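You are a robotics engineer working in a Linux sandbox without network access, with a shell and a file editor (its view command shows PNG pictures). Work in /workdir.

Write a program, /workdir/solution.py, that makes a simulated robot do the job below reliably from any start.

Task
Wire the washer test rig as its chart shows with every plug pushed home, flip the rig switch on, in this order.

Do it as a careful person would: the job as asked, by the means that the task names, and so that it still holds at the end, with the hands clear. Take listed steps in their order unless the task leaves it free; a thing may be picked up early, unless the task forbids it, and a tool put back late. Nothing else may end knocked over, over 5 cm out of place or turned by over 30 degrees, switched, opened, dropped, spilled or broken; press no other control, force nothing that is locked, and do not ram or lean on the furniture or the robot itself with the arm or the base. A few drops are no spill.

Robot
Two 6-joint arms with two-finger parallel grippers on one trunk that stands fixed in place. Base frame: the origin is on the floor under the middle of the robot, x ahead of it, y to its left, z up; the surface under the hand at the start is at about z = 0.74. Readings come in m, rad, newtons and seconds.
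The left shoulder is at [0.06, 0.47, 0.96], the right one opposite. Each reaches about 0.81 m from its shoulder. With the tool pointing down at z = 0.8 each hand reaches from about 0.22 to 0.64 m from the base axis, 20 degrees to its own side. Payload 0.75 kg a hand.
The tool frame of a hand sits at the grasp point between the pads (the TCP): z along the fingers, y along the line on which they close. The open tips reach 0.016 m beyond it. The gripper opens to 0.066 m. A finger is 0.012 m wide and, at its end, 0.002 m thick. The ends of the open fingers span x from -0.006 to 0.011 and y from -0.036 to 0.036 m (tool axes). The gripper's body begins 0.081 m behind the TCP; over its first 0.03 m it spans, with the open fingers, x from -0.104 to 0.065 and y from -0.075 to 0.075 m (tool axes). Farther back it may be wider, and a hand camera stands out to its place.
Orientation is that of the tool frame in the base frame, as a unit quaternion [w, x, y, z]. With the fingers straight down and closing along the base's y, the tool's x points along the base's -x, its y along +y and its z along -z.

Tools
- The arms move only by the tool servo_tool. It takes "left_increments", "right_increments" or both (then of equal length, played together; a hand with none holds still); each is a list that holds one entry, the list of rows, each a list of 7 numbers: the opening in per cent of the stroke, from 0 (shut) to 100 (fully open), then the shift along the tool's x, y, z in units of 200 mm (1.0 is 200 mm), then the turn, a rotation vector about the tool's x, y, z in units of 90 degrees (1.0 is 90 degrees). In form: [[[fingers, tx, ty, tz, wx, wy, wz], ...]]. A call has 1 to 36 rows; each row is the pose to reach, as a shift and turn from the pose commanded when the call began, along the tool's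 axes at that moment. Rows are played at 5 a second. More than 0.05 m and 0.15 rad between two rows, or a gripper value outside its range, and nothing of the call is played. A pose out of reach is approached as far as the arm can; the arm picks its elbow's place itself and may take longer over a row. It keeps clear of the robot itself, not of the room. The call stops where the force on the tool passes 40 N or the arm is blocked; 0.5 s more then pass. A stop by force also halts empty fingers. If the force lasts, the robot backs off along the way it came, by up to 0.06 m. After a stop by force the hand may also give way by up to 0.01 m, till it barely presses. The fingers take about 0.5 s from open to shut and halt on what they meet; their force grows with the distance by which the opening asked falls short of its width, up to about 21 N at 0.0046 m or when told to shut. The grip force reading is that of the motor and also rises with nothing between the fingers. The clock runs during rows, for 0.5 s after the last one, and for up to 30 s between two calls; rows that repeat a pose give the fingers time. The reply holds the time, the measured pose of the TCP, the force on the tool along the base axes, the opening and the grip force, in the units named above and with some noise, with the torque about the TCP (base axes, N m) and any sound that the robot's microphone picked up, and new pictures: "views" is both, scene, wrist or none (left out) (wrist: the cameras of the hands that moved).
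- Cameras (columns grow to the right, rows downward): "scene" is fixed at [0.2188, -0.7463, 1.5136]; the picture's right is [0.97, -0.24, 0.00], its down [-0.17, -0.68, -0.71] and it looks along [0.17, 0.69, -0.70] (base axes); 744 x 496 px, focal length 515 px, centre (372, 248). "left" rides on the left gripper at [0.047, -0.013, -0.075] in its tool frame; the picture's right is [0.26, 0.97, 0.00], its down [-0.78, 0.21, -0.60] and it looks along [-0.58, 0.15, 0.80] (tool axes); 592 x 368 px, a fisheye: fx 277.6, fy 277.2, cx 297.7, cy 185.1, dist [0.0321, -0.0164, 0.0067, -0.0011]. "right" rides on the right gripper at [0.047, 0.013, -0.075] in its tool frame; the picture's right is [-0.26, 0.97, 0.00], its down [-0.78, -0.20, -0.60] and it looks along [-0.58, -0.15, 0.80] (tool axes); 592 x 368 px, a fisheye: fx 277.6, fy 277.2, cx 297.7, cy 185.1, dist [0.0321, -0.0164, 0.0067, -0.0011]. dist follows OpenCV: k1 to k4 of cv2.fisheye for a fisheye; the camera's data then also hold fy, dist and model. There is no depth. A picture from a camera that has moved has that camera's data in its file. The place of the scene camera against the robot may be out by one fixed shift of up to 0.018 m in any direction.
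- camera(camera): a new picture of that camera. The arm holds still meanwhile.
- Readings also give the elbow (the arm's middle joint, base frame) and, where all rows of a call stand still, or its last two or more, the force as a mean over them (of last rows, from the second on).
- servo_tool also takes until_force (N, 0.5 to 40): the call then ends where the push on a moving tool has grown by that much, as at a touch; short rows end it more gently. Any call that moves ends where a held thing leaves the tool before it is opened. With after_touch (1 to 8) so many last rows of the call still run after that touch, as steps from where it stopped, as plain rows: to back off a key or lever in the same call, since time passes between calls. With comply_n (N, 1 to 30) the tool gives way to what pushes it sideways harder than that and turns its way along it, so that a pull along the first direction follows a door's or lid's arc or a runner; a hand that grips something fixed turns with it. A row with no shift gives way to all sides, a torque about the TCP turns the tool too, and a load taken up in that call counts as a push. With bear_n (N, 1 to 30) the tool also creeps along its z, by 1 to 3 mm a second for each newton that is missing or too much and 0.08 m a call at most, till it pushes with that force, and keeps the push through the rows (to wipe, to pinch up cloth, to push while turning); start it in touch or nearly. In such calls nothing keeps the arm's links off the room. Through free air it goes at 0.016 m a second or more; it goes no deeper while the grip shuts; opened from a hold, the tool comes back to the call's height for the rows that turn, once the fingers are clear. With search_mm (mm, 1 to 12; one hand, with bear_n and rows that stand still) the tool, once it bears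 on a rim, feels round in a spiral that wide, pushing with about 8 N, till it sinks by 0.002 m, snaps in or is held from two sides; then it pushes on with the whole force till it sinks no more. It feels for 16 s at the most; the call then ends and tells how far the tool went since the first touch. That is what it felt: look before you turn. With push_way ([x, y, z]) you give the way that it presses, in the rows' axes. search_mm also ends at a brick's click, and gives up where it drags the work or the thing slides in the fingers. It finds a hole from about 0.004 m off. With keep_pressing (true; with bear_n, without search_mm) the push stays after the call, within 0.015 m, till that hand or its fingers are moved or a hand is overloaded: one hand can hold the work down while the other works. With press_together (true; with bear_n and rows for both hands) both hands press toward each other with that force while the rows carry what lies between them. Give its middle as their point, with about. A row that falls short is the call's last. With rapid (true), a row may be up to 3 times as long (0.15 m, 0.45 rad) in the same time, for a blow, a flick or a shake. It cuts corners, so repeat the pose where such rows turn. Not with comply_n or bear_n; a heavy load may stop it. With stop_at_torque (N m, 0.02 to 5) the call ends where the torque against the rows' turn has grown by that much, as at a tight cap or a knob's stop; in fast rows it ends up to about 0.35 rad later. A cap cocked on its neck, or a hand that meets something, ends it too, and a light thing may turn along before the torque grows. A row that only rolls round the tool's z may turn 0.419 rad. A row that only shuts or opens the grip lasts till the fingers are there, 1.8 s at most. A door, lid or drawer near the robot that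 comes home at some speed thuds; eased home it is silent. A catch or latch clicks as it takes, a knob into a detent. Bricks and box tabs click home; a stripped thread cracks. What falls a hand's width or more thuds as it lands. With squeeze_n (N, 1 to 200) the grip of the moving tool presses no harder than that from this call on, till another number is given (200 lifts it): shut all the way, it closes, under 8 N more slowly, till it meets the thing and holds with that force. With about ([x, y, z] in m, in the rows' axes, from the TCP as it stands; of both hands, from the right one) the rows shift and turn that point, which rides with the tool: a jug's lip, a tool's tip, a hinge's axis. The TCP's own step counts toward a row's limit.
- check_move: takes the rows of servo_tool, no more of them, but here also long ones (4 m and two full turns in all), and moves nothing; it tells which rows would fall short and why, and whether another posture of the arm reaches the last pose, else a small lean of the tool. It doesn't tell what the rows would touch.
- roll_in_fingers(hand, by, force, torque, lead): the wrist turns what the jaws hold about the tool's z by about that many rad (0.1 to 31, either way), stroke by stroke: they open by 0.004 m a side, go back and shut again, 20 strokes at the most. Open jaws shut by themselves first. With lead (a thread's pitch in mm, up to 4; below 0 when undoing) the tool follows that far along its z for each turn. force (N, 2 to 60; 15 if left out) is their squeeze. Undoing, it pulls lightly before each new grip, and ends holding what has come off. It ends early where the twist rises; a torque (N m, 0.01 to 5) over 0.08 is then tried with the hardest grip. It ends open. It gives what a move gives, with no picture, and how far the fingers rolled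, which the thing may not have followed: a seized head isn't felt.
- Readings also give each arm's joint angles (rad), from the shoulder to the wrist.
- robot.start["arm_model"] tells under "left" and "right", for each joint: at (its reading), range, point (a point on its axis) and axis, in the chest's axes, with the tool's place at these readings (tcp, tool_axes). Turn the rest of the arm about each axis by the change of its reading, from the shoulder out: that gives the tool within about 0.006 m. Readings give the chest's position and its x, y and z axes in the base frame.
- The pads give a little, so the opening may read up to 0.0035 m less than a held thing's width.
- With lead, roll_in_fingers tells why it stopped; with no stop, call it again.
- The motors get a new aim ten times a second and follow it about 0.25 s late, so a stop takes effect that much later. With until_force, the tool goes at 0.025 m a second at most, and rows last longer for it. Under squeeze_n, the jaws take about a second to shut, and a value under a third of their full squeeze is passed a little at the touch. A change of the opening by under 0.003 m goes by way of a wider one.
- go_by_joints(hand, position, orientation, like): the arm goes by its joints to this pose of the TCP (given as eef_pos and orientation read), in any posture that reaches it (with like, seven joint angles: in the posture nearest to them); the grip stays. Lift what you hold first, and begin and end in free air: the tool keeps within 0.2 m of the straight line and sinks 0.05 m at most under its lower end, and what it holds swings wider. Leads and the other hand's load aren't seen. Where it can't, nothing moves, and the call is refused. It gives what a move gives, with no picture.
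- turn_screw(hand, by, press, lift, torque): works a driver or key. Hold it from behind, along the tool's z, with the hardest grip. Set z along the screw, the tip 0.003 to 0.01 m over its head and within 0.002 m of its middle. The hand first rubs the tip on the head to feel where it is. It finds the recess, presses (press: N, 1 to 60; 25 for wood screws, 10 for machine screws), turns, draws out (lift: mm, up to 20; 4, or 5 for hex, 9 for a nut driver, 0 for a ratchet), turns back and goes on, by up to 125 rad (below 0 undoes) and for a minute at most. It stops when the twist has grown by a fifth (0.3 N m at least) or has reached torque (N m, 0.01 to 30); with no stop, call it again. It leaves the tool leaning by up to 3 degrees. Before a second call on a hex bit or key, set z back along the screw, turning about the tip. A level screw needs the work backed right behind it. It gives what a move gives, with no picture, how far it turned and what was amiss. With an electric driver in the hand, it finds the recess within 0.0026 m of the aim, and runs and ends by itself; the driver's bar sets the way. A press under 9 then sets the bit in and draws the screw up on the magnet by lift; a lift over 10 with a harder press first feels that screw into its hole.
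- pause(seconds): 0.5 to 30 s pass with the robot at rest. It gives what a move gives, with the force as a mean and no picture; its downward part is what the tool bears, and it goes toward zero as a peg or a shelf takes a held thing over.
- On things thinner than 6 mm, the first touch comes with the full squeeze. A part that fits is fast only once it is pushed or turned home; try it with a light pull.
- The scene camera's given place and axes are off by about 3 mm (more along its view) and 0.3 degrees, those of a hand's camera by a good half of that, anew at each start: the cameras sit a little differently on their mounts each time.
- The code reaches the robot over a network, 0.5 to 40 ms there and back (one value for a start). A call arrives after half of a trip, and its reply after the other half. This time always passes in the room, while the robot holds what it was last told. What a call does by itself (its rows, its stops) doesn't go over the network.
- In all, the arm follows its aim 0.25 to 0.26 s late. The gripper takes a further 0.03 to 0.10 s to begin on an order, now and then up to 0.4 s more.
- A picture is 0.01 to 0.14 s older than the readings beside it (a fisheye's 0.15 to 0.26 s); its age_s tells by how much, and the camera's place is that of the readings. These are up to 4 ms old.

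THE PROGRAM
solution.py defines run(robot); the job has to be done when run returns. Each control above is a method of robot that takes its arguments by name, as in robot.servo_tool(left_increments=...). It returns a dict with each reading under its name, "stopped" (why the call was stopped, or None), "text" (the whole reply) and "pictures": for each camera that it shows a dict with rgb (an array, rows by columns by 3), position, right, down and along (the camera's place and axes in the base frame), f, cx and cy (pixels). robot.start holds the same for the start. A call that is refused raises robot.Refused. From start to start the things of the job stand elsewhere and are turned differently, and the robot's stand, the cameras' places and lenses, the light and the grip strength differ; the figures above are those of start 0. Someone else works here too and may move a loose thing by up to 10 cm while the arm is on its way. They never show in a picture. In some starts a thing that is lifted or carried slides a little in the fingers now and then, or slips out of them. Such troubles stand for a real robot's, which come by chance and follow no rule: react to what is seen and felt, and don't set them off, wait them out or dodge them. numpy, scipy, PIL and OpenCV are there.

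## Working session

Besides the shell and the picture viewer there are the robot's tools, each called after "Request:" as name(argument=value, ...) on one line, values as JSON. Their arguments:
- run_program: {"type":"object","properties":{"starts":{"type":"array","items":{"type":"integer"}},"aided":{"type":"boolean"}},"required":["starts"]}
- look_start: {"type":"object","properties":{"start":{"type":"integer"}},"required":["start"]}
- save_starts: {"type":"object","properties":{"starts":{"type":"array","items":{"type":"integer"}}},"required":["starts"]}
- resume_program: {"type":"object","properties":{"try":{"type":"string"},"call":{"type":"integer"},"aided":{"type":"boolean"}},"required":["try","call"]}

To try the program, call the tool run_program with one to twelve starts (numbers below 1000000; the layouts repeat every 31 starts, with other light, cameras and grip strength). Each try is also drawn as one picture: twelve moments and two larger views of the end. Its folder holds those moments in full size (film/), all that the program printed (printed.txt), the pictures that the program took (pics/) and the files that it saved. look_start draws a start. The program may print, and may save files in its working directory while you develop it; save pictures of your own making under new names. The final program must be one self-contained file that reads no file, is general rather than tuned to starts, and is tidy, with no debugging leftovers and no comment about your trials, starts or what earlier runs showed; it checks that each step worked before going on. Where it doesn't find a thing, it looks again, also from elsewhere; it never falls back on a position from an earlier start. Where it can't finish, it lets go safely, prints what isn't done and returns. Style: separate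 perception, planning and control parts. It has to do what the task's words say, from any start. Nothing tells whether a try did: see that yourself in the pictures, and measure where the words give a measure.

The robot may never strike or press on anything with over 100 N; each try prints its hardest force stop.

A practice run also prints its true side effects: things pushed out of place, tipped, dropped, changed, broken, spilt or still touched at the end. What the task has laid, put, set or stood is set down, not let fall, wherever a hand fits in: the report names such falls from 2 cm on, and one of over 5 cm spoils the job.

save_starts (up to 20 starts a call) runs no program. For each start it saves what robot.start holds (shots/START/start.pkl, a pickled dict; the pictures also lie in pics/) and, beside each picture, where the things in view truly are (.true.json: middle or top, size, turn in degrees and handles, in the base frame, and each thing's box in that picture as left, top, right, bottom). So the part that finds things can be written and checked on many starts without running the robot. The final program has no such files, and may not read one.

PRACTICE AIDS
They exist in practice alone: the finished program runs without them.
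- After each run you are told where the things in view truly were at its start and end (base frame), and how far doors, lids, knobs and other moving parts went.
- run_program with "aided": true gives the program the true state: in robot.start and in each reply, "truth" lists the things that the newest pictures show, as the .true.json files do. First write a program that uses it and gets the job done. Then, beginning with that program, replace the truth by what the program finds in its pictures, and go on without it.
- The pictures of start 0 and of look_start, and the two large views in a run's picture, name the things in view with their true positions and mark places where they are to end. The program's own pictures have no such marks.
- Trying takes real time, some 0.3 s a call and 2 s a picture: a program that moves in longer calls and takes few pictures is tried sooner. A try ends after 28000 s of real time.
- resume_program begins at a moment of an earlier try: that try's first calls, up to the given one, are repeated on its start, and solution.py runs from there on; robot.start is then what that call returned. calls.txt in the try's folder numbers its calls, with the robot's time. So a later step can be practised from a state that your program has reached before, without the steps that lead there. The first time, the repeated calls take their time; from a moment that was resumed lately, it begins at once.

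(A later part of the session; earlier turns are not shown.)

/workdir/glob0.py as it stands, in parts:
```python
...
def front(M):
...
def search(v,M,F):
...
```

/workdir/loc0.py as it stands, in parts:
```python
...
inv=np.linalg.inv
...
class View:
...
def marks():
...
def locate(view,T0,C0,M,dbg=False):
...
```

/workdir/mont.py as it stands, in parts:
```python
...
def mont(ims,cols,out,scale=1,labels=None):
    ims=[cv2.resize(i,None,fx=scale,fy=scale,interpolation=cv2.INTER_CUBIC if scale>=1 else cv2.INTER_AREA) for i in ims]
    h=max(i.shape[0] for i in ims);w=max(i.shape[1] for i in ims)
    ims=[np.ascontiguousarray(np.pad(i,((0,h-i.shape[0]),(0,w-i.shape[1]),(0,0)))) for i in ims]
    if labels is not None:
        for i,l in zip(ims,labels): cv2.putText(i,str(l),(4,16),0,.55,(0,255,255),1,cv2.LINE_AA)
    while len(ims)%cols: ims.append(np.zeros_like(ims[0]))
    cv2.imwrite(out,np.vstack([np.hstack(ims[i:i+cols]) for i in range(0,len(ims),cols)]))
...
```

```bash
cd /workdir; cat loc0.py; cat glob0.py; cat src/font.py; cat mont.py; cat ml.py
```

```text
import sys;sys.path.insert(0,'/workdir/src')
from font import *
from scipy.spatial.transform import Rotation
np.set_printoptions(suppress=True,linewidth=200,precision=2)
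def pose(position=(0,0,0),turn=(0,0,0)):
    T=np.eye(4);T[:3,3]=position
    T[:3,:3]=turn if np.ndim(turn)==2 else Rotation.from_rotvec(turn).as_matrix()
    return T
inv=np.linalg.inv
def apply(T,p): return np.asarray(p)@T[:3,:3].T+T[:3,3]
def twist(T): return np.r_[T[:3,3],Rotation.from_matrix(T[:3,:3]).as_rotvec()]
def step(v): return pose(v[:3],v[3:])
class View:
    def __init__(s,p):
        s.rgb=p['rgb'];s.f=np.array([p['f'],p['fy']]);s.c=np.array([p['cx'],p['cy']]);s.k=p['dist']
        s.read=pose(p['position'],Rotation.from_matrix(np.array([p['right'],p['down'],p['along']]).T).as_matrix())
        s.grey=cv2.cvtColor(s.rgb,cv2.COLOR_RGB2GRAY).astype(np.float32)
    def _bend(s,a):
        t=a*a;k=s.k
        return 1+t*(k[0]+t*(k[1]+t*(k[2]+t*k[3])))
    def pixels(s,P):
        r=np.hypot(P[...,0],P[...,1])+1e-12;a=np.arctan2(r,P[...,2])
        return P[...,:2]*(a*s._bend(a)/r)[...,None]*s.f+s.c
    def rays(s,uv):
        xy=(np.asarray(uv)-s.c)/s.f;d=np.linalg.norm(xy,axis=-1,keepdims=True)+1e-12;a=d
        for _ in range(6): a=d/s._bend(a)
        return np.concatenate([xy/d*np.sin(a),np.cos(a)],-1)
    def inside(s,uv,m=1):
        h,w=s.grey.shape
        return (uv[...,0]>m)&(uv[...,1]>m)&(uv[...,0]<w-1-m)&(uv[...,1]<h-1-m)&(np.linalg.norm(uv-s.c,axis=-1)<295)
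    def sample(s,image,uv): return cv2.remap(image,uv.astype(np.float32),None,cv2.INTER_CUBIC)
SZ=0.050
PX=10000
CH={c:0.109-0.0436*i for i,c in enumerate('ABCDEF')}
PL=dict(zip(['DRAIN PUMP','INLET VALVE','DOOR LOCK','LEVEL SWITCH','HEAT SENSOR','MOTOR'],[.394,.294,.194,-.194,-.294,-.394]))
class Mark:
    def __init__(s,name,y,z,art,margin,paper):
        s.name=name;s.at=np.array([0,y,z]);s.half=np.array(art.shape[::-1])/PX/2+margin
        s.art=np.pad(art.astype(np.float32),100,constant_values=paper)
def socket_art(paper):
    a=np.full((104,144),0.42,np.float32);a[5:-5,5:-5]=0.08;return a
def text_marks(word,y,z,h,ink,paper,chunks):
    art=np.pad(paper+(ink-paper)*lettering(word,h*PX),100,constant_values=paper);W=art.shape[1]-200;out=[]
    cuts=np.linspace(0,W,chunks+1).astype(int)
    for k,(a,b) in enumerate(zip(cuts,cuts[1:])):
        m=Mark(f'{word}{k}',y-((a+b)/2-W/2)/PX,z,art[100:-100,100+a:100+b],0.0018,paper);m.art=art[:,a:b+200].astype(np.float32);out.append(m)
    return out
def marks():
    M=[]
    for c,y in CH.items():
        M+=text_marks(c,y,SZ+.026,.0156,.8,.25,1)+[Mark('s'+c,y,SZ,socket_art(.25),.0022,.25)]
    for n,y in PL.items():
        M.append(Mark('s'+n,y,SZ,socket_art(.8),.003,.8));w=n.split()
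        if len(w)==1: M+=text_marks(n,y,SZ+.026,.0112,.12,.8,3)
        else:
            for a,z in zip(w,(.0321,.0199)): M+=text_marks(a,y,SZ+z,.0077,.12,.8,2)
    return M
def match(view,T,m,radius):
    """T rig->camera"""
    uv=view.pixels(apply(T,m.at+np.array([[0,0,0],[0,-.001,0],[0,0,-.001]])))
    if not view.inside(uv[0],4): return None
    J=(uv[1:]-uv[0]).T*1000;sv=np.linalg.svd(J)[1]
    if sv[1]<200: return None
    pitch=0.8/np.linalg.norm(J,axis=0);Ji=inv(J)/pitch[:,None]
    n=np.round(m.half/pitch).astype(int);r=np.minimum(np.ceil(radius*np.linalg.norm(Ji,axis=1)),60).astype(int)+1
    if n.min()<3: return None
    gx,gy=np.meshgrid(*[np.arange(-a,a+1)*p for a,p in zip(n+r,pitch)])
    px=view.pixels(apply(T,m.at+np.stack([0*gx,-gx,-gy],-1)))
    seen=view.sample(view.grey,px)
    art=cv2.GaussianBlur(m.art,(0,0),sigmaX=.4*pitch[0]*PX,sigmaY=.4*pitch[1]*PX)
    N=n+4
    A=np.array([[pitch[0]*PX,0,(art.shape[1]-1)/2-N[0]*pitch[0]*PX],[0,pitch[1]*PX,(art.shape[0]-1)/2-N[1]*pitch[1]*PX]])
    t=cv2.warpAffine(art,A,tuple(2*N+1),flags=cv2.INTER_LINEAR|cv2.WARP_INVERSE_MAP,borderMode=cv2.BORDER_REPLICATE)
    g=np.stack(np.meshgrid(np.arange(-4,5),np.arange(-4,5)),-1)@inv(Ji).T
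    k=np.exp(-(g**2).sum(-1)/(2*.6**2));t=cv2.filter2D(t,-1,k/k.sum())[4:-4,4:-4]
    sc=cv2.matchTemplate(seen,t,cv2.TM_CCOEFF_NORMED)
    _,best,_,(x,y)=cv2.minMaxLoc(sc)
    if not(0<x<sc.shape[1]-1 and 0<y<sc.shape[0]-1): return None
    gy_,gx_=np.gradient(sc[y-1:y+2,x-1:x+2]);s=sc[y-1:y+2,x-1:x+2]
    H=np.array([[s[1,0]-2*s[1,1]+s[1,2],(s[0,0]+s[2,2]-s[0,2]-s[2,0])/4],[0,s[0,1]-2*s[1,1]+s[2,1]]]);H[1,0]=H[0,1]
    if np.linalg.det(H)<1e-7: return None
    d=(np.array([x,y])-r-np.clip(np.linalg.solve(H,[gx_[1,1],gy_[1,1]]),-1,1))*pitch
    return view.pixels(apply(T,m.at-[0,*d])),best
def jac(view,T,X):
    """d pixels / d (camera twist), T camera->rig"""
    P=apply(inv(T),X);u=view.pixels(P)
    return u,np.stack([(view.pixels(apply(step(-1e-5*e),P))-u)/1e-5 for e in np.eye(6)],-1)
def solve(view,T0,C0,X,U,sig,T=None):
    T=T0 if T is None else T;I0=inv(C0)
    for it in range(8):
        u,J=jac(view,T,X);e=U-u
        w=1/sig**2/(1+(e**2).sum(1)/(2*sig)**2*(it>1))
        H=I0+np.einsum('n,nai,naj->ij',w,J,J)
        T=T@step(np.linalg.solve(H,np.einsum('n,nai,na->i',w,J,e)-I0@twist(inv(T0)@T)))
    return T,inv(H),np.linalg.norm(U-jac(view,T,X)[0],axis=1)
def locate(view,T0,C0,M,dbg=False):
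    T,C=T0,C0;X=np.array([m.at for m in M])
    for it in range(3):
        u,J=jac(view,T,X);rad=np.clip(3*np.sqrt(np.einsum('nai,ij,naj->n',J,C,J)),2,35)
        f=[(k,*r) for k,m in enumerate(M) if (r:=match(view,inv(T),m,rad[k])) and r[1]>.75]
        if len(f)<1: return None
        ks=np.array([a[0] for a in f]);U=np.array([a[1] for a in f]);q=np.array([a[2] for a in f]);sig=0.12+1.5*(1-q)
        if it==0:
            e=(U-u[ks]);Jk=J[ks];best=(0,)
            for i in np.argsort(-q)[:8]:
                for j in np.argsort(-q)[:10]:
                    A=Jk[[i,j]].reshape(4,6);K=C@A.T@inv(A@C@A.T+np.eye(4)*1.);d=K@e[[i,j]].ravel()
                    ok=np.linalg.norm(e-Jk@d,axis=1)<3
                    sc=((q[ok]-.6)**2).sum()
                    if sc>best[0]: best=(sc,ok)
            if best[0]==0: return None
            ks,U,sig,q=ks[best[1]],U[best[1]],sig[best[1]]*3,q[best[1]]
        T,C,e=solve(view,T0,C0,X[ks],U,sig,T)
    return T,C,ks,U,q,e
def draw(view,T,M,ks=(),U=(),q=(),e=(),s=1.5):
    im=cv2.resize(np.clip(255*(view.rgb[...,::-1]/255.)**.75,0,255).astype(np.uint8),None,fx=s,fy=s,interpolation=cv2.INTER_CUBIC)
    for m in M:
        u=view.pixels(apply(inv(T),m.at))
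        if view.inside(u): cv2.circle(im,tuple(((u+.5)*s-.5).round().astype(int)),1,(255,0,0),-1)
    for u,a,b in zip(U,q,e): cv2.circle(im,tuple(((u+.5)*s-.5).round().astype(int)),4,(0,255,0) if b<.5 else (0,255,255) if b<1 else (0,0,255),1)
    return im[::-1,::-1]
if __name__=='__main__':
    import pickle,time
    from mont import mont
    o,Rr=pickle.load(open('rig0.pkl','rb'));rig=pose([0.5355,-0.0045,.74],[0,0,-.027])
    M=marks();ims=[];D=[]
    for run in ('003','004'):
      for k,(h,p,R,o) in enumerate(pickle.load(open(f'runs/{run}_start0/log.pkl','rb'))):
        if h not in o['pictures']: continue
        v=View(o['pictures'][h]);T0=inv(rig)@v.read;t=time.time()
        r=locate(v,T0,np.diag([.008]*3+[.04]*3)**2,M)
        if r is None: print(run,k,'none');continue
        T,C,ks,U,q,e=r;E=T@inv(T0)
        print(run,k,h[0],len(ks),'e %.2f'%np.median(e),(e>1).sum(),'d',(T-T0)[:3,3]*1000,np.degrees(twist(E)[3:]),'sd',np.sqrt(np.diag(C))*([1000]*3+[57]*3))
        D.append((v,T,ks,U,q,e,h,run,k))
        if (run,k) in [('003',1),('003',12),('003',33),('004',5),('004',20),('004',31)]: ims.append(draw(v,T,M,ks,U,q,e))
    print(time.time()-t)
    mont(ims,2,'v/m.png');pickle.dump(D,open('D.pkl','wb'))
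from loc0 import *
import pickle,time
from mont import mont
G=0.002
def band(im):
    a=cv2.GaussianBlur(im,(0,0),1.0)-cv2.GaussianBlur(im,(0,0),4)
    return np.tanh(a*4)
def front(M):
    ys=np.arange(.45,-.45,-.0005);zs=np.arange(.096,.010,-.0005);Y,Z=np.meshgrid(ys,zs)
    im=np.full(Y.shape,.35,np.float32);box=(Z>.018)&(Z<.088)
    im[box&(abs(Y)<.135)]=.25
    for y in PL.values(): im[box&(abs(Y-y)<.04)]=.8
    for m in M:
        s=(abs(Y-m.at[1])<m.half[0]-.002)&(abs(Z-m.at[2])<m.half[1]-.002)
        im[s]=m.art[(m.art.shape[0]/2-(Z[s]-m.at[2])*PX).astype(int),(m.art.shape[1]/2-(Y[s]-m.at[1])*PX).astype(int)]
    return band(np.log(cv2.resize(im,None,fx=.25,fy=.25,interpolation=cv2.INTER_AREA)))[3:-3]
def search(v,M,F):
    lg=np.log(cv2.GaussianBlur(v.grey,(0,0),.6)+15);H=[]
    Y,Z=np.meshgrid(np.arange(.75,-.75,-G),np.arange(.104,.002,-G));P=np.stack([0*Y,Y,Z],-1)
    for x in np.arange(.44,.66,.015):
        for yaw in np.radians(np.arange(-20,21,2.)):
            rig=pose([x,0,.74],[0,0,yaw]);uv=v.pixels(apply(inv(v.read)@rig,P))
            sc=cv2.matchTemplate(band(v.sample(lg,uv))*v.inside(uv,6).astype(np.float32),F,cv2.TM_CCORR)
            _,b,_,(i,j)=cv2.minMaxLoc(sc)
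            H.append((b,rig@pose([0,.3-i*G,.014-j*G])))
    H.sort(key=lambda a:-a[0]);best=None
    for b,rig in H[:6]:
        T0=inv(rig)@v.read
        r=locate(v,T0,np.diag([.012]*3+[.04]*3)**2,M)
        if r and (best is None or (r[5]<.7).sum()>(best[5]<.7).sum()): best=r
    return best
if __name__=='__main__':
    M=marks();F=front(M);ims=[];out={}
    for i in range(31):
        s=pickle.load(open(f'shots/{i}/start.pkl','rb'));line=f'{i:2d}'
        for h in ('left','right'):
            v=View(s['pictures'][h]);t=time.time();r=search(v,M,F)
            if r is None: line+=' none';continue
            T=r[0];E=v.read@inv(T)
            # level the rig: rotate about the camera
            yaw=np.arctan2(E[1,0],E[0,0]);R=Rotation.from_rotvec([0,0,yaw]).as_matrix();p=v.read[:3,3]-R@T[:3,3]
            line+=f' | {h[0]} n={(r[5]<.7).sum():2d} {np.round(p,3).tolist()} yaw {np.degrees(yaw):5.1f} tilt {np.degrees(twist(pose(turn=E[:3,:3]@R.T))[3:5]).round(1)}'
            out[i,h]=(p,yaw,(r[5]<.7).sum())
        print(line)
    print(time.time()-t);pickle.dump(out,open('rigs0.pkl','wb'))
import numpy as np, cv2
from PIL import Image, ImageDraw
# Bold sans capitals as pen strokes, 100 units high: (advance, stroke, ...).  A stroke lists
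# points (x, y) and arcs (cx, cy, rx, ry, from degrees, to degrees).
STEM = [(20.2, -5), (20.2, 105)]
GLYPHS = {
    " ": (40.4,),
    "A": (105, [(11.2, -8), (53.5, 108)], [(93.6, -8), (51.3, 108)], [(28, 33.4), (77, 33.4)]),
    "B": (105, STEM, [(20, 91.9), (58, 72, 23.1, 19.9, 90, -90), (20, 52)],
          [(20, 52), (62, 30, 25.9, 21.9, 90, -90), (20, 8.1)]),
    "C": (105, [(55.6, 50, 39.1, 43.3, 30, 326)]),
    "D": (105, STEM, [(20, 91.9), (49, 50, 39.4, 41.9, 90, -90), (20, 8.1)]),
    "E": (97, STEM, [(20, 91.9), (88.4, 91.9)], [(20, 50.6), (84, 50.6)], [(20, 8.1), (91.3, 8.1)]),
    "F": (88.8, STEM, [(20, 91.9), (83.5, 91.9)], [(20, 44.8), (81.8, 44.8)]),
    "G": (113, [(56.5, 50, 40, 43.3, 30, 322)], [(93.8, 15), (93.8, 53)], [(60, 45), (103, 45)]),
    "H": (105, STEM, [(84.7, -5), (84.7, 105)], [(20, 51.5), (85, 51.5)]),
    "I": (40.4, STEM),
    "K": (105, STEM, [(24, 40), (93, 108)], [(47, 58), (97, -8)]),
    "L": (88.8, STEM, [(20, 8.1), (84.3, 8.1)]),
    "M": (121, [(19, -5), (19, 105)], [(102, -5), (102, 105)], [(25, 108), (63, -5)], [(96, 108), (58, -5)]),
    "N": (105, [(19, -5), (19, 105)], [(86, -5), (86, 105)], [(20, 106), (85, -6)]),
    "O": (113, [(56.5, 50, 40, 43.3, 0, 370)]),
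    "P": (97, STEM, [(20, 91.9), (55, 67.6, 26.5, 24.3, 90, -90), (20, 43.3)]),
    "R": (105, STEM, [(20, 91.9), (60, 69, 25.5, 22.9, 90, -90), (20, 46.1)], [(61, 46), (95, -8)]),
    "S": (97, [(48.5, 73, 30, 20.5, 10, 250), (48.5, 28, 32.5, 21.5, 70, -175)]),
    "T": (88.8, [(44.4, -5), (44.4, 95)], [(1.6, 91.9), (87.2, 91.9)]),
    "U": (105, [(19.2, 105), (52.4, 38, 33.2, 31.3, 180, 360), (85.6, 105)]),
    "V": (97, [(9, 108), (51, -8)], [(88, 108), (46, -8)]),
    "W": (137, [(9, 108), (39, -8)], [(71, 108), (37, -8)], [(66, 108), (100, -8)], [(128, 108), (98, -8)]),
    "Y": (97, [(8, 108), (50, 42)], [(89, 108), (47, 42)], [(48.5, 48), (48.5, -5)]),
}
KERNING = {"AT": -10.8, "VA": -10.8, "LV": -10.8}
PEN = (21.0, 16.2)


def lettering(text, height):
    """Ink (0..1) of a line of capitals `height` pixels high, as wide as its advance."""
    tall = 2 * PEN[0] / PEN[1]
    steps = [GLYPHS[c][0] + KERNING.get(text[i:i + 2], 0) for i, c in enumerate(text)]
    sheet = Image.new("L", (round(2 * sum(steps)), round(100 * tall)))
    pen = ImageDraw.Draw(sheet)
    for letter, left in zip(text, np.cumsum([0] + steps)):
        for stroke in GLYPHS[letter][1:]:
            path = []
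            for item in stroke:
                if len(item) == 2:
                    path.append(item)
                else:
                    turn = np.radians(np.linspace(item[4], item[5], 30))
                    path += zip(item[0] + item[2] * np.cos(turn), item[1] + item[3] * np.sin(turn))
            pen.line([(2 * (left + x), tall * (100 - y)) for x, y in path], 255, round(2 * PEN[0]), "curve")
    size = (round(sum(steps) * height / 100), round(height))
    return cv2.resize(np.asarray(sheet, np.float32) / 255, size, interpolation=cv2.INTER_AREA)
import cv2,numpy as np,sys,glob
def mont(ims,cols,out,scale=1,labels=None):
    ims=[cv2.resize(i,None,fx=scale,fy=scale,interpolation=cv2.INTER_CUBIC if scale>=1 else cv2.INTER_AREA) for i in ims]
    h=max(i.shape[0] for i in ims);w=max(i.shape[1] for i in ims)
    ims=[np.ascontiguousarray(np.pad(i,((0,h-i.shape[0]),(0,w-i.shape[1]),(0,0)))) for i in ims]
    if labels is not None:
        for i,l in zip(ims,labels): cv2.putText(i,str(l),(4,16),0,.55,(0,255,255),1,cv2.LINE_AA)
    while len(ims)%cols: ims.append(np.zeros_like(ims[0]))
    cv2.imwrite(out,np.vstack([np.hstack(ims[i:i+cols]) for i in range(0,len(ims),cols)]))
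if __name__=='__main__':
    run,cols,scale=sys.argv[1],int(sys.argv[2]),float(sys.argv[3])
    run=glob.glob(f'runs/{int(run):03d}_*')[0]
    ims=[];lab=[]
    for n in sys.argv[4:]:
        for f in sorted(glob.glob(f'{run}/pics/{int(n):03d}_*.png')):
            im=cv2.imread(f)
            if 'scene' not in f: im=im[::-1,::-1]
            ims.append(im);lab.append(f.split('/')[-1])
    mont(ims,cols,'v/m.png',scale,lab)
import sys,pickle,glob,cv2,numpy as np
from mont import mont
run=glob.glob(f'runs/{int(sys.argv[1]):03d}_*')[0];L=pickle.load(open(run+'/log.pkl','rb'))
ks=[int(k) for k in sys.argv[4:]]
mont([L[k][3]['pictures'][L[k][0]]['rgb'][::-1,::-1,::-1] for k in ks],int(sys.argv[2]),'v/m.png',float(sys.argv[3]),ks)
```

```bash
cd /workdir; rm -f D.pkl sfm.pkl; ls runs/006_start2; ls runs/006_start2/pics | head -80; cat runs/006_start2/printed.txt | cut -c1-220 | head -60; cat shots/2/*scene.true.json | head -100; ls shots/2 shots/2/pics
```

```text
calls.txt
film
film.png
log.pkl
pics
printed.txt
solution.py
000_left.json
000_left.png
000_right.json
000_right.png
000_scene.json
000_scene.png
004_left.json
004_left.png
005_left.json
005_left.png
006_left.json
006_left.png
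008_left.json
008_left.png
009_left.json
009_left.png
010_left.json
010_left.png
012_left.json
012_left.png
013_left.json
013_left.png
014_left.json
014_left.png
015_left.json
015_left.png
017_left.json
017_left.png
018_left.json
018_left.png
019_left.json
019_left.png
021_left.json
021_left.png
022_left.json
022_left.png
023_left.json
023_left.png
025_left.json
025_left.png
026_left.json
026_left.png
027_left.json
027_left.png
029_left.json
029_left.png
030_left.json
030_left.png
031_left.json
031_left.png
033_left.json
033_left.png
034_right.json
034_right.png
035_right.json
035_right.png
037_right.json
037_right.png
038_right.json
038_right.png
039_right.json
039_right.png
041_right.json
041_right.png
042_right.json
042_right.png
043_right.json
043_right.png
045_right.json
045_right.png
046_right.json
046_right.png
047_right.json
047_right.png
049_right.json
049_right.png
050_right.json
050_right.png
051_right.json
051_right.png
0 right [ 330. -350. 1000.] err [ 0.4  2.7 -3. ] deg [ 0.36  0.82 -0.2 ] [7.1, 4.1, 3.7] 0.066 0.1 None 
1 left [ 330.  350. 1000.] err [-0.1 -2.5 -5.1] deg [-0.33  0.94 -0.14] [6.3, -4.0, 1.2] 0.0659 0.0 None 
2 left [360. 200. 960.] err [-1.3  3.3  2.9] deg [-0.07  0.09  0.22] [-5.3, 5.7, 0.2] 0.0 22.9 None 
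3 left [420.   56.8 990. ] err [-1.   1.1  3.1] deg [-0.34  0.23  0.23] [-4.0, 10.6, -1.7] 0.0657 0.0 None 
4 left [380.  20. 880.] err [2.2 1.4 3.9] deg [-0.33 -0.35  0.24] [-2.5, 2.6, 2.2] 0.0003 26.1 None 
5 left [360. 100. 850.] err [ -1.1   1.1 -10.9] deg [1.08 0.52 0.15] [4.6, -7.5, -4.6] 0.0199 0.0 None 
6 left [360.   0. 800.] err [3.1 0.3 2.9] deg [ 0.17  0.05 -0.02] [-3.5, 11.6, 2.0] 0.0199 0.0 None 
7 left [420.  30. 800.] err [ -3.6   2.6 -17.4] deg [1.62 0.55 0.31] [4.9, -10.3, -5.7] 0.0199 0.0 None 
8 left [473.9  60.  810. ] err [-2.1 -0.2 -0.5] deg [-0.07  0.01 -0.15] [-4.4, 7.5, 1.5] 0.0199 0.1 None 
9 left [483.9 120.  810. ] err [ -4.2   2.9 -15.9] deg [1.11 1.18 0.3 ] [6.5, -9.1, -4.1] 0.0199 0.1 None 
10 left [463.9 120.  860. ] err [ -4.5   4.9 -18.9] deg [1.34 1.35 0.3 ] [0.7, -0.1, -4.9] 0.0199 0.0 None 
11 left [400. 150. 800.] err [-1.3  1.7 -7.3] deg [0.81 0.49 0.16] [5.0, -6.5, -3.4] 0.0401 0.0 None 
12 left [340. 150. 840.] err [ 1.4  4.5 -7.2] deg [1.31 0.42 0.46] [5.5, -7.9, -2.8] 0.0401 0.0 None 
13 left [463.9 231.8 870. ] err [-1.1 -1.6  5. ] deg [-0.44 -0.17 -0.17] [-8.0, 5.2, 0.4] 0.0001 25.9 None 
14 left [488.9 231.8 810. ] err [-2.9 -1.2  3.5] deg [-0.44  0.18 -0.16] [-8.5, 3.2, 2.5] 0.0202 0.2 None 
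15 left [463.9 331.8 870. ] err [ -1.3  -3.7 -10.3] deg [-0.11  1.56 -0.01] [8.2, -4.0, -3.9] 0.0 26.1 None 
16 left [488.9 331.8 810. ] err [-2.5 -2.7  2.2] deg [-0.34 -0.05 -0.04] [-6.2, 1.7, 3.8] 0.02 0.1 None 
17 left [463.9 431.8 870. ] err [ 0.3 -2.  -9.6] deg [-0.45  1.11 -0.06] [8.1, -0.7, -3.4] 0.0 26.1 None 
18 left [488.9 431.8 810. ] err [-2.8 -3.7 -0.1] deg [-0.8   0.29 -0.08] [-6.9, 0.2, 2.2] 0.0201 0.2 None 
19 left [400.  456.8 880. ] err [-0.8 -2.  -7.7] deg [-0.93  0.96  0.3 ] [8.0, -0.9, -2.7] 0.0002 25.8 None 
20 left [420.  396.8 810. ] err [-1.9 -1.2  2.1] deg [-0.62  0.17  0.17] [-5.7, 2.9, 2.8] 0.0397 0.0 None 
21 left [350.  336.8 900. ] err [ 0.6 -1.2 -4.8] deg [-0.25  0.82  0.21] [7.4, -2.7, -2.9] 0.0 25.6 None 
22 left [380.  286.8 810. ] err [-1.4  1.   1.6] deg [-0.32  0.15  0.08] [-5.9, 2.8, 2.5] 0.04 0.3 None 
23 left [380.  286.8 920. ] err [-2.8  0.2 -9.6] deg [0.43 1.24 0.19] [1.0, 0.3, -5.4] 0.0 25.8 None 
24 left [ 330.  350. 1000.] err [-1.7 -0.4 -7.2] deg [0.1  0.94 0.12] [1.5, -2.0, -4.2] 0.0 25.7 None 
25 right [ 360. -200.  960.] err [-1.3 -2.1  2.6] deg [ 0.21  0.45 -0.29] [-5.1, -6.5, -1.1] 0.0 25.9 None 
26 right [420.   16.8 990. ] err [-0.2 -0.5  3.1] deg [ 0.28  0.23 -0.38] [-4.1, -9.2, -1.5] 0.0659 0.0 None 
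27 right [380. -20. 880.] err [  1.4  -1.3 -13. ] deg [-1.12  0.74 -0.28] [4.5, 11.8, -2.5] 0.0001 23.9 None 
28 right [ 360. -100.  850.] err [-0.9  1.8 -7. ] deg [-0.84  0.41  0.12] [3.6, 8.0, -4.0] 0.0201 0.1 None 
29 right [360.   0. 800.] err [ 1.7 -2.8  3.6] deg [ 0.21  0.2  -0.86] [-3.0, -8.5, 3.1] 0.0201 0.1 None 
30 right [420. -30. 800.] err [-0.5  0.6  2.7] deg [-0.03 -0.03  0.34] [-4.9, -11.0, 2.4] 0.0201 0.0 None 
31 right [473.9 -60.  810. ] err [ -2.1  -0.6 -16. ] deg [-1.13  0.85  0.08] [5.8, 10.7, -4.1] 0.0201 0.1 None 
32 right [ 483.9 -120.   810. ] err [ -3.7   0.4 -14.3] deg [-0.77  0.93 -0.21] [6.9, 7.9, -4.1] 0.0201 0.0 None 
33 right [ 463.9 -120.   860. ] err [ -3.3  -2.8 -17.9] deg [-1.22  1.57  0.2 ] [-1.3, -1.4, -5.8] 0.0201 0.0 None 
34 right [ 400. -150.  800.] err [-2.2 -0.6 -8.3] deg [-0.36  0.9  -0.28] [6.8, 7.8, -3.8] 0.04 0.2 None 
35 right [ 340. -150.  840.] err [ 0.6  1.1 -8.2] deg [-0.13  0.55  0.09] [5.9, 7.0, -3.4] 0.04 0.1 None 
36 right [ 463.9 -158.2  870. ] err [-2.8  1.7  4.2] deg [ 0.57 -0.06  0.07] [-9.6, -7.0, -1.0] 0.0 25.6 None 
37 right [ 488.9 -158.2  810. ] err [-4.1  0.6  1.8] deg [0.11 0.29 0.01] [-6.8, -5.3, 1.7] 0.0201 0.0 None 
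38 right [ 463.9 -258.2  870. ] err [-2.2  1.2 -9.8] deg [-0.11  1.45 -0.01] [7.8, 5.7, -2.2] 0.0001 25.7 None 
39 right [ 488.9 -258.2  810. ] err [-4.   2.3  1.4] deg [ 0.35  0.52 -0.08] [-7.5, -4.0, 1.1] 0.0201 0.0 None 
40 right [ 463.9 -358.2  870. ] err [-1.1  4.  -8.5] deg [ 0.47  1.45 -0.05] [8.3, 3.8, -1.6] 0.0 25.9 None 
41 right [ 488.9 -358.2  810. ] err [-2.8  3.9  0. ] deg [0.91 0.29 0.1 ] [-7.5, -2.6, 1.3] 0.0198 0.0 None 
42 right [ 400.  -383.2  880. ] err [ 0.2  1.4 -6.4] deg [0.56 0.76 0.29] [8.2, 1.5, -3.7] 0.0 26.0 None 
43 right [ 420.  -323.2  810. ] err [-3.   1.8  2. ] deg [ 0.77  0.35 -0.19] [-6.1, -2.8, 1.8] 0.0399 0.1 None 
44 right [ 350.  -263.2  900. ] err [-3.6 -1.8 -7.9] deg [-0.13  1.17  0.22] [0.4, 0.2, -5.0] 0.0 25.7 None 
45 right [ 380.  -213.2  810. ] err [-1.8 -1.   1.1] deg [ 0.52  0.12 -0.19] [-5.3, -5.3, 3.5] 0.0397 0.1 None 
46 right [ 380.  -213.2  920. ] err [-1.4 -1.2 -6.4] deg [ 0.21  0.77 -0.54] [5.5, 3.5, -2.7] 0.0 25.5 None 
47 right [ 330. -350. 1000.] err [ 2.3  1.7 -3.1] deg [0.57 0.36 0.05] [6.1, 4.1, 0.5] 0.0 26.2 None 
shots/2:
pics
start.pkl

shots/2/pics:
000_left.json
000_left.png
000_left.true.json
000_right.json
000_right.png
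000_right.true.json
000_scene.json
000_scene.png
000_scene.true.jsoncat: 'shots/2/*scene.true.json': No such file or directory
```

View /workdir/runs/006_start2/film.png

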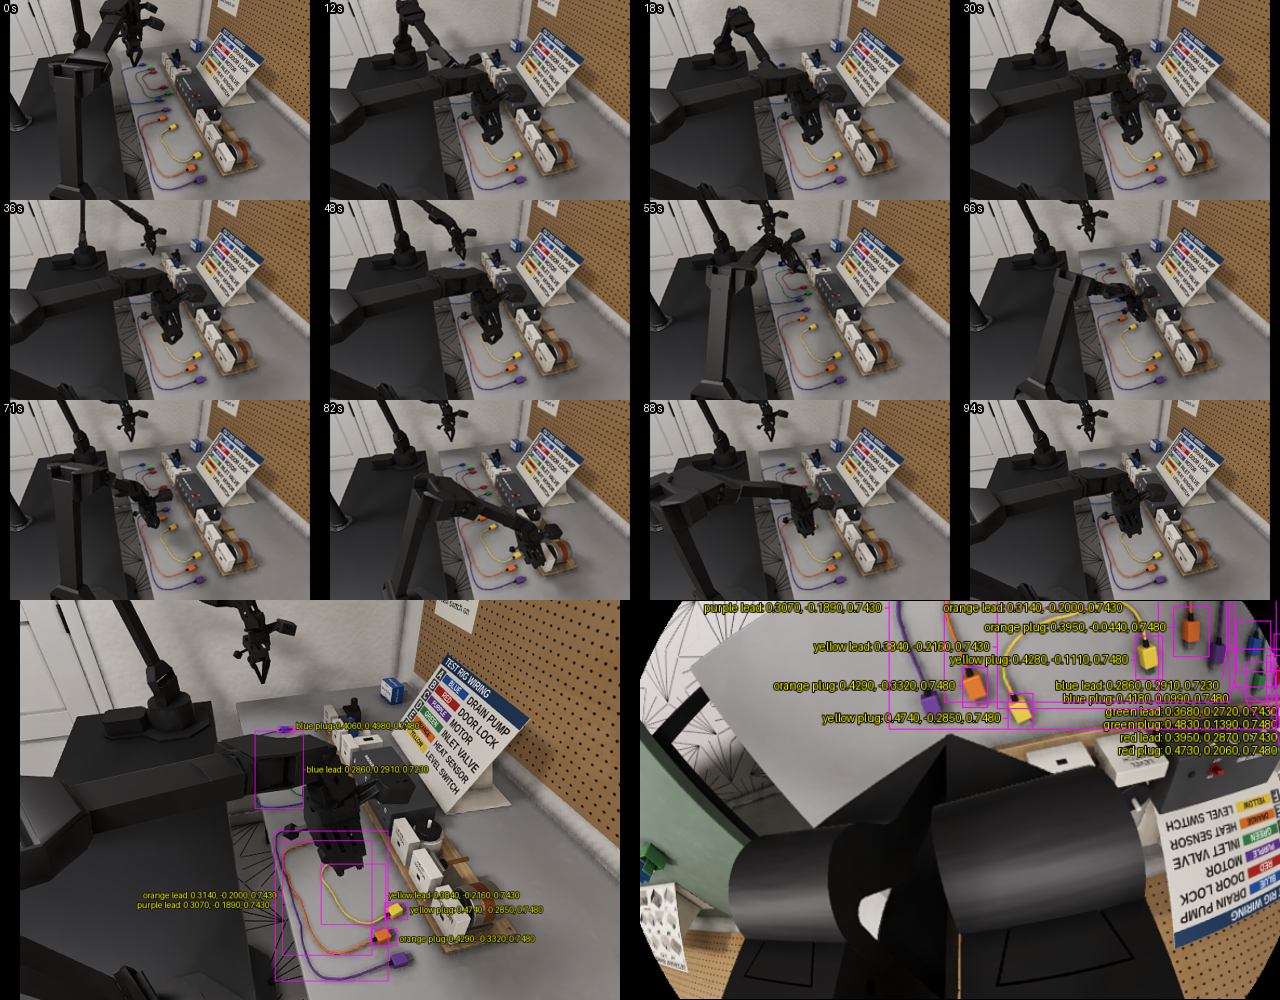

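```bash
cd /workdir; cat > ml6.py <<'E'
import sys,pickle,glob,cv2,numpy as np
from mont import mont
S,L=pickle.load(open(f'runs/006_start{sys.argv[1]}/log.pkl','rb'))
ks=[int(k) for k in sys.argv[4:]]
mont([L[k][3]['pictures'][L[k][0]]['rgb'][::-1,::-1,::-1] for k in ks],int(sys.argv[2]),'v/m.png',float(sys.argv[3]),ks)
E
python3 ml6.py 2 3 1 2 3 4 5 6 8 9 11 13 14 18 20; cat shots/2/pics/000_scene.true.json | head -c 1500
```

```text
{"time_s": 0.0, "things": [{"name": "blue lead", "centre": [0.286, 0.291, 0.723], "corners": [[0.26, 0.465, 0.741], [0.271, 0.111, 0.746], [0.395, 0.099, 0.748], [0.383, 0.496, 0.748]], "top_z": 0.748, "box": [276, 162, 360, 258]}, {"name": "blue plug", "centre": [0.418, 0.099, 0.748], "size": [0.02, 0.016, 0.051], "yaw": -90.0, "tilt": 90, "foot_top_z": [0.74, 0.756], "box": [359, 242, 383, 254]}, {"name": "blue plug", "centre": [0.406, 0.498, 0.748], "size": [0.02, 0.016, 0.051], "yaw": -84.0, "tilt": 90, "foot_top_z": [0.74, 0.756], "box": [320, 156, 338, 165]}, {"name": "green lead", "centre": [0.368, 0.272, 0.743], "corners": [[0.345, 0.404, 0.742], [0.372, 0.141, 0.742], [0.459, 0.137, 0.748], [0.427, 0.425, 0.748]], "top_z": 0.748, "box": [311, 172, 383, 244]}, {"name": "green plug", "centre": [0.483, 0.139, 0.748], "size": [0.02, 0.016, 0.051], "yaw": -84.0, "tilt": 90, "foot_top_z": [0.74, 0.756], "box": [383, 226, 405, 238]}, {"name": "green plug", "centre": [0.45, 0.428, 0.748], "size": [0.02, 0.016, 0.051], "yaw": -84.0, "tilt": 90, "foot_top_z": [0.74, 0.756], "box": [341, 166, 360, 176]}, {"name": "red lead", "centre": [0.395, 0.287, 0.743], "corners": [[0.383, 0.364, 0.742], [0.4, 0.21, 0.742], [0.45, 0.203, 0.748], [0.43, 0.382, 0.748]], "top_z": 0.748, "box": [327, 180, 372, 223]}, {"name": "red plug", "centre": [0.473, 0.206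, 0.748], "size": [0.02, 0.016, 0.051], "yaw": -84.0, "tilt": 90, "foot_top_z": [0.74, 0.756], "box": [371, 211, 392, 222]}, {"name": "r
```

View /workdir/v/m.png

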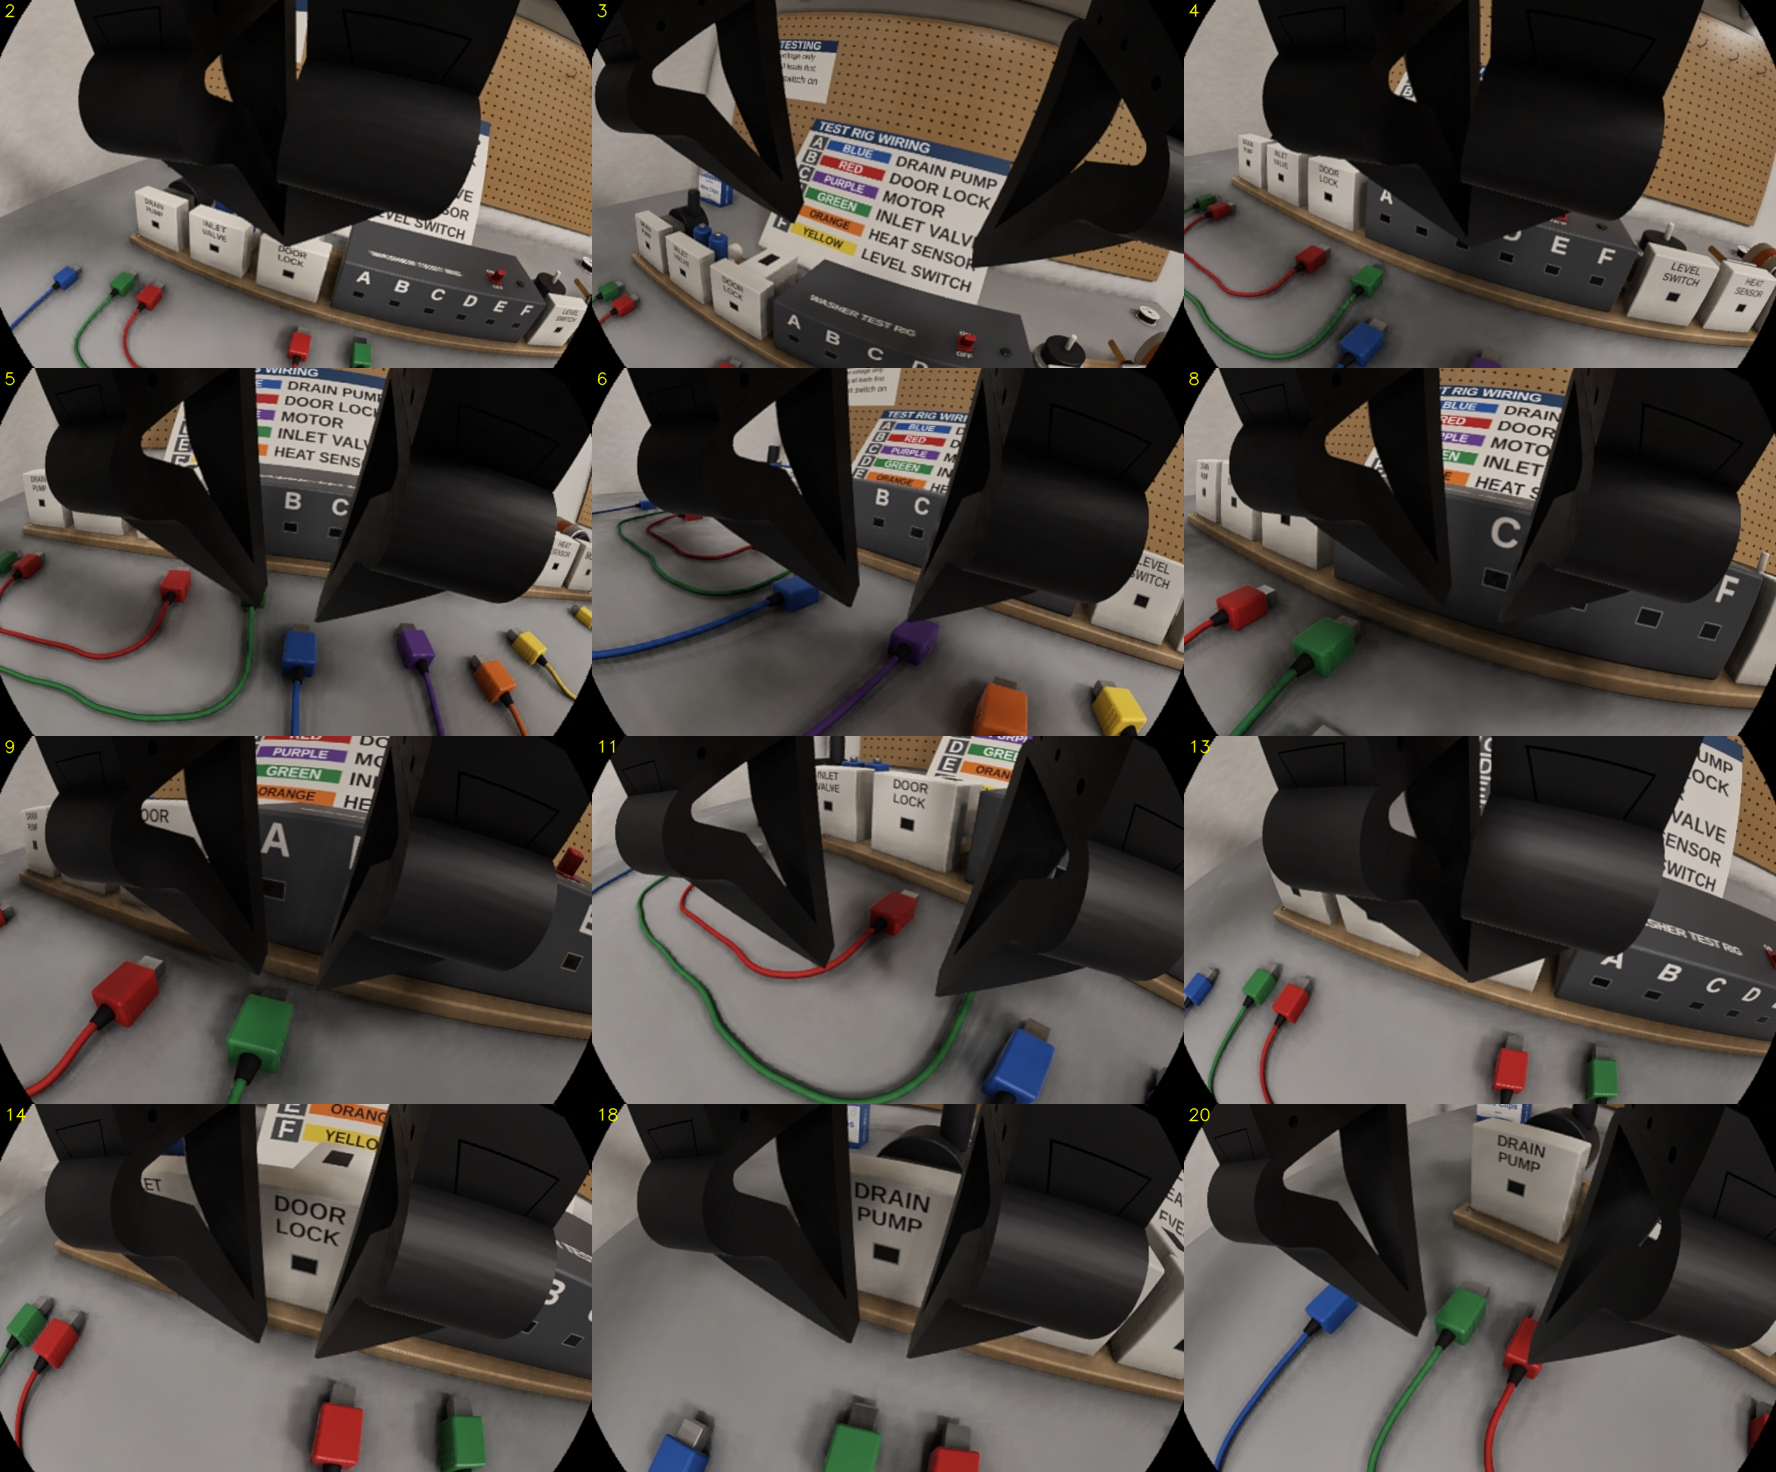

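```bash
cd /workdir; cat > an6.py <<'E'
from glob0 import *
M=marks();F=front(M);D={}
for st in (2,5,14,22):
    S,L=pickle.load(open(f'runs/006_start{st}/log.pkl','rb'))
    for hand in ('left','right'):
        ks_=[k for k,l in enumerate(L) if l[0]==hand and hand in l[3]['pictures']]
        E=None;out=[]
        for k in ks_:
            o=L[k][3];v=View(o['pictures'][hand])
            r=None
            if E is not None:
                T0=E@v.read
                r=locate(v,T0,np.diag([.008]*3+[.03]*3)**2,M)
            else: r=search(v,M,F)
            if r is None: print(st,hand,k,'none');continue
            T,C,ks,U,q,e=r
            if (e<.7).sum()>=6: E=T@inv(v.read)
            print(st,hand[0],k,len(ks),(e<.7).sum(),'%.2f'%np.median(e),end=' | ')
            v.rgb=v.grey=None
            out.append(dict(k=k,v=v,T=T,C=C,ks=ks,U=U,q=q,e=e,joints=np.array(o[hand+'_joint angles'])[[0,1,3,4,5,6]],eef=np.array(o[hand+'_eef_pos']),quat=o[hand+'_orientation'],cmd=L[k][1:3],force=o[hand+'_force']))
        print()
        D[st,hand]=(S['arm_model'][hand],S['chest position'],out)
pickle.dump(D,open('D6.pkl','wb'))
print(S['arm_model']['left'])
E
time python3 an6.py
```

```text
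2 l 2 27 27 0.11 | 2 l 3 20 20 0.10 | 2 l 4 31 30 0.21 | 2 l 5 11 11 0.07 | 2 l 6 7 7 0.13 | 2 l 7 6 6 0.07 | 2 l 8 11 11 0.15 | 2 l 9 8 8 0.10 | 2 l 10 6 6 0.05 | 2 l 11 9 9 0.10 | 2 l 12 11 11 0.09 | 2 l 13 8 8 0.05 | 2 l 14 6 6 0.24 | 2 l 15 6 6 0.07 | 2 l 16 5 5 0.09 | 2 l 17 8 8 0.05 | 2 l 18 5 5 0.08 | 2 l 19 11 11 0.05 | 2 l 20 5 5 0.09 | 2 l 21 8 8 0.07 | 2 l 22 6 6 0.05 | 2 l 23 10 10 0.05 | 2 l 24 12 12 0.04 | 
2 r 25 26 26 0.17 | 2 r 26 19 19 0.11 | 2 r 27 22 22 0.12 | 2 r 28 9 9 0.10 | 2 r 29 10 10 0.12 | 2 r 30 4 4 0.06 | 2 r 31 9 9 0.11 | 2 r 32 3 3 0.05 | 2 r 33 9 9 0.07 | 2 r 34 9 9 0.06 | 2 r 35 10 10 0.06 | 2 r 36 12 12 0.13 | 2 r 37 4 4 0.07 | 2 r 38 9 9 0.17 | 2 r 39 3 3 0.03 | 2 r 40 10 10 0.10 | 2 r 41 1 1 0.00 | 2 r 42 6 6 0.06 | 2 r 43 5 4 0.08 | 2 r 44 9 9 0.06 | 2 r 45 9 8 0.08 | 2 r 46 13 13 0.07 | 2 r 47 17 17 0.11 | 
5 l 2 27 27 0.08 | 5 l 3 10 10 0.04 | 5 l 4 37 37 0.16 | 5 l 5 16 16 0.16 | 5 l 6 4 4 0.15 | 5 l 7 11 11 0.09 | 5 l 8 9 9 0.08 | 5 l 9 10 10 0.20 | 5 l 10 20 20 0.13 | 5 l 11 6 6 0.11 | 5 l 12 4 4 0.03 | 5 l 13 14 14 0.15 | 5 l 14 11 11 0.11 | 5 l 15 11 11 0.08 | 5 l 16 4 4 0.08 | 5 l 17 8 8 0.04 | 5 l 18 4 4 0.09 | 5 l 19 8 8 0.04 | 5 l 20 5 5 0.07 | 5 l 21 6 6 0.03 | 5 l 22 5 5 0.04 | 5 l 23 19 19 0.10 | 5 l 24 16 16 0.07 | 
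5 r 25 24 24 0.17 | 5 r 26 15 15 0.10 | 5 r 27 28 28 0.15 | 5 r 28 9 9 0.17 | 5 r 29 15 15 0.12 | 5 r 30 5 5 0.04 | 5 r 31 8 8 0.15 | 5 r 32 5 5 0.07 | 5 r 33 10 9 0.16 | 5 r 34 8 7 0.05 | 5 r 35 9 9 0.11 | 5 r 36 12 12 0.15 | 5 r 37 6 6 0.14 | 5 r 38 9 9 0.17 | 5 r 39 5 5 0.15 | 5 r 40 10 10 0.09 | 5 r 41 2 2 0.01 | 5 r 42 5 5 0.07 | 5 r 43 1 1 0.00 | 5 r 44 7 7 0.03 | 5 r 45 8 8 0.09 | 5 r 46 19 18 0.20 | 5 r 47 18 18 0.10 | 
14 l 2 22 22 0.12 | 14 l 3 15 15 0.12 | 14 l 4 28 28 0.13 | 14 l 5 14 14 0.10 | 14 l 6 5 5 0.07 | 14 l 7 9 9 0.12 | 14 l 8 10 10 0.07 | 14 l 9 7 7 0.04 | 14 l 10 7 7 0.04 | 14 l 11 9 9 0.19 | 14 l 12 9 9 0.06 | 14 l 13 13 13 0.07 | 14 l 14 8 8 0.08 | 14 l 15 5 5 0.09 | 14 l 16 6 6 0.25 | 14 l 17 7 7 0.06 | 14 l 18 6 6 0.14 | 14 l 19 7 7 0.05 | 14 l 20 5 5 0.05 | 14 l 21 6 6 0.03 | 14 l 22 5 5 0.04 | 14 l 23 16 16 0.07 | 14 l 24 16 16 0.07 | 
14 r 25 26 26 0.16 | 14 r 26 13 13 0.08 | 14 r 27 30 30 0.11 | 14 r 28 7 7 0.18 | 14 r 29 15 15 0.11 | 14 r 30 1 1 0.03 | 14 r 31 9 9 0.06 | 14 r 32 9 9 0.08 | 14 r 33 11 11 0.12 | 14 r 34 8 8 0.15 | 14 r 35 4 4 0.13 | 14 r 36 8 8 0.14 | 14 r 37 4 4 0.05 | 14 r 38 8 8 0.12 | 14 r 39 2 2 0.01 | 14 r 40 10 10 0.10 | 14 r 41 3 3 0.13 | 14 r 42 5 5 0.07 | 14 r 43 1 1 0.00 | 14 r 44 9 9 0.12 | 14 r 45 8 8 0.07 | 14 r 46 16 16 0.20 | 14 r 47 16 16 0.14 | 
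22 l 2 32 32 0.09 | 22 l 3 12 12 0.13 | 22 l 4 35 34 0.21 | 22 l 5 13 13 0.19 | 22 l 6 6 6 0.05 | 22 l 7 11 11 0.14 | 22 l 8 12 12 0.18 | 22 l 9 3 3 0.02 | 22 l 10 12 12 0.17 | 22 l 11 8 8 0.05 | 22 l 12 7 7 0.07 | 22 l 13 18 18 0.15 | 22 l 14 11 11 0.20 | 22 l 15 10 10 0.12 | 22 l 16 5 5 0.16 | 22 l 17 8 8 0.05 | 22 l 18 3 3 0.03 | 22 l 19 8 8 0.05 | 22 l 20 5 5 0.06 | 22 l 21 9 9 0.08 | 22 l 22 7 7 0.06 | 22 l 23 15 15 0.09 | 22 l 24 12 12 0.05 | 
22 r 25 31 31 0.14 | 22 r 26 19 19 0.10 | 22 r 27 34 34 0.16 | 22 r 28 4 4 0.10 | 22 r 29 12 12 0.07 | 22 r 30 6 6 0.10 | 22 r 31 9 9 0.07 | 22 r 32 10 10 0.10 | 22 r 33 12 12 0.12 | 22 r 34 8 7 0.23 | 22 r 35 10 10 0.12 | 22 r 36 16 16 0.17 | 22 r 37 7 7 0.11 | 22 r 38 8 8 0.20 | 22 r 39 3 3 0.02 | 22 r 40 8 8 0.10 | 22 r 41 1 1 0.00 | 22 r 42 7 7 0.10 | 22 r 43 6 6 0.19 | 22 r 44 9 9 0.06 | 22 r 45 9 9 0.09 | 22 r 46 11 11 0.05 | 22 r 47 12 12 0.05 | 
{'at': [0.9074, 0.30578, 0.0, 1.18159, 0.00017, 1.66679, 0.90513], 'range': [[-3.05433, 3.05433], [-1.81514, 1.22173], [0.0, 0.0], [0.03491, 3.10669], [-3.05433, 3.05433], [-1.8326, 2.19911], [-3.05433, 3.05433]], 'point': [[0.06, 0.47, -0.048], [0.06, 0.47, 0.0], [0.06, 0.47, 0.0], [0.1506, 0.3541, 0.2681], [0.2733, 0.197, 0.2848], [0.3347, 0.1185, 0.2931], [0.3338, 0.1196, 0.1884]], 'axis': [[0.0, 0.0, -1.0], [0.7879, 0.6158, 0.0], [0.0, 0.0, 0.0], [0.7879, 0.6158, 0.0], [-0.6136, 0.7852, -0.0833], [0.7879, 0.6157, -0.0002], [0.0079, -0.0098, 0.9999]], 'slides': [False, False, False, False, False, False, False], 'tcp': [0.3332, 0.1205, 0.0934], 'tool_axes': [[-1.0, 0.0016, 0.0071], [0.0017, 1.0, 0.0098], [-0.0071, 0.0098, -0.9999]]}
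real	0m34.546s
user	0m34.236s
sys	0m0.195s
```

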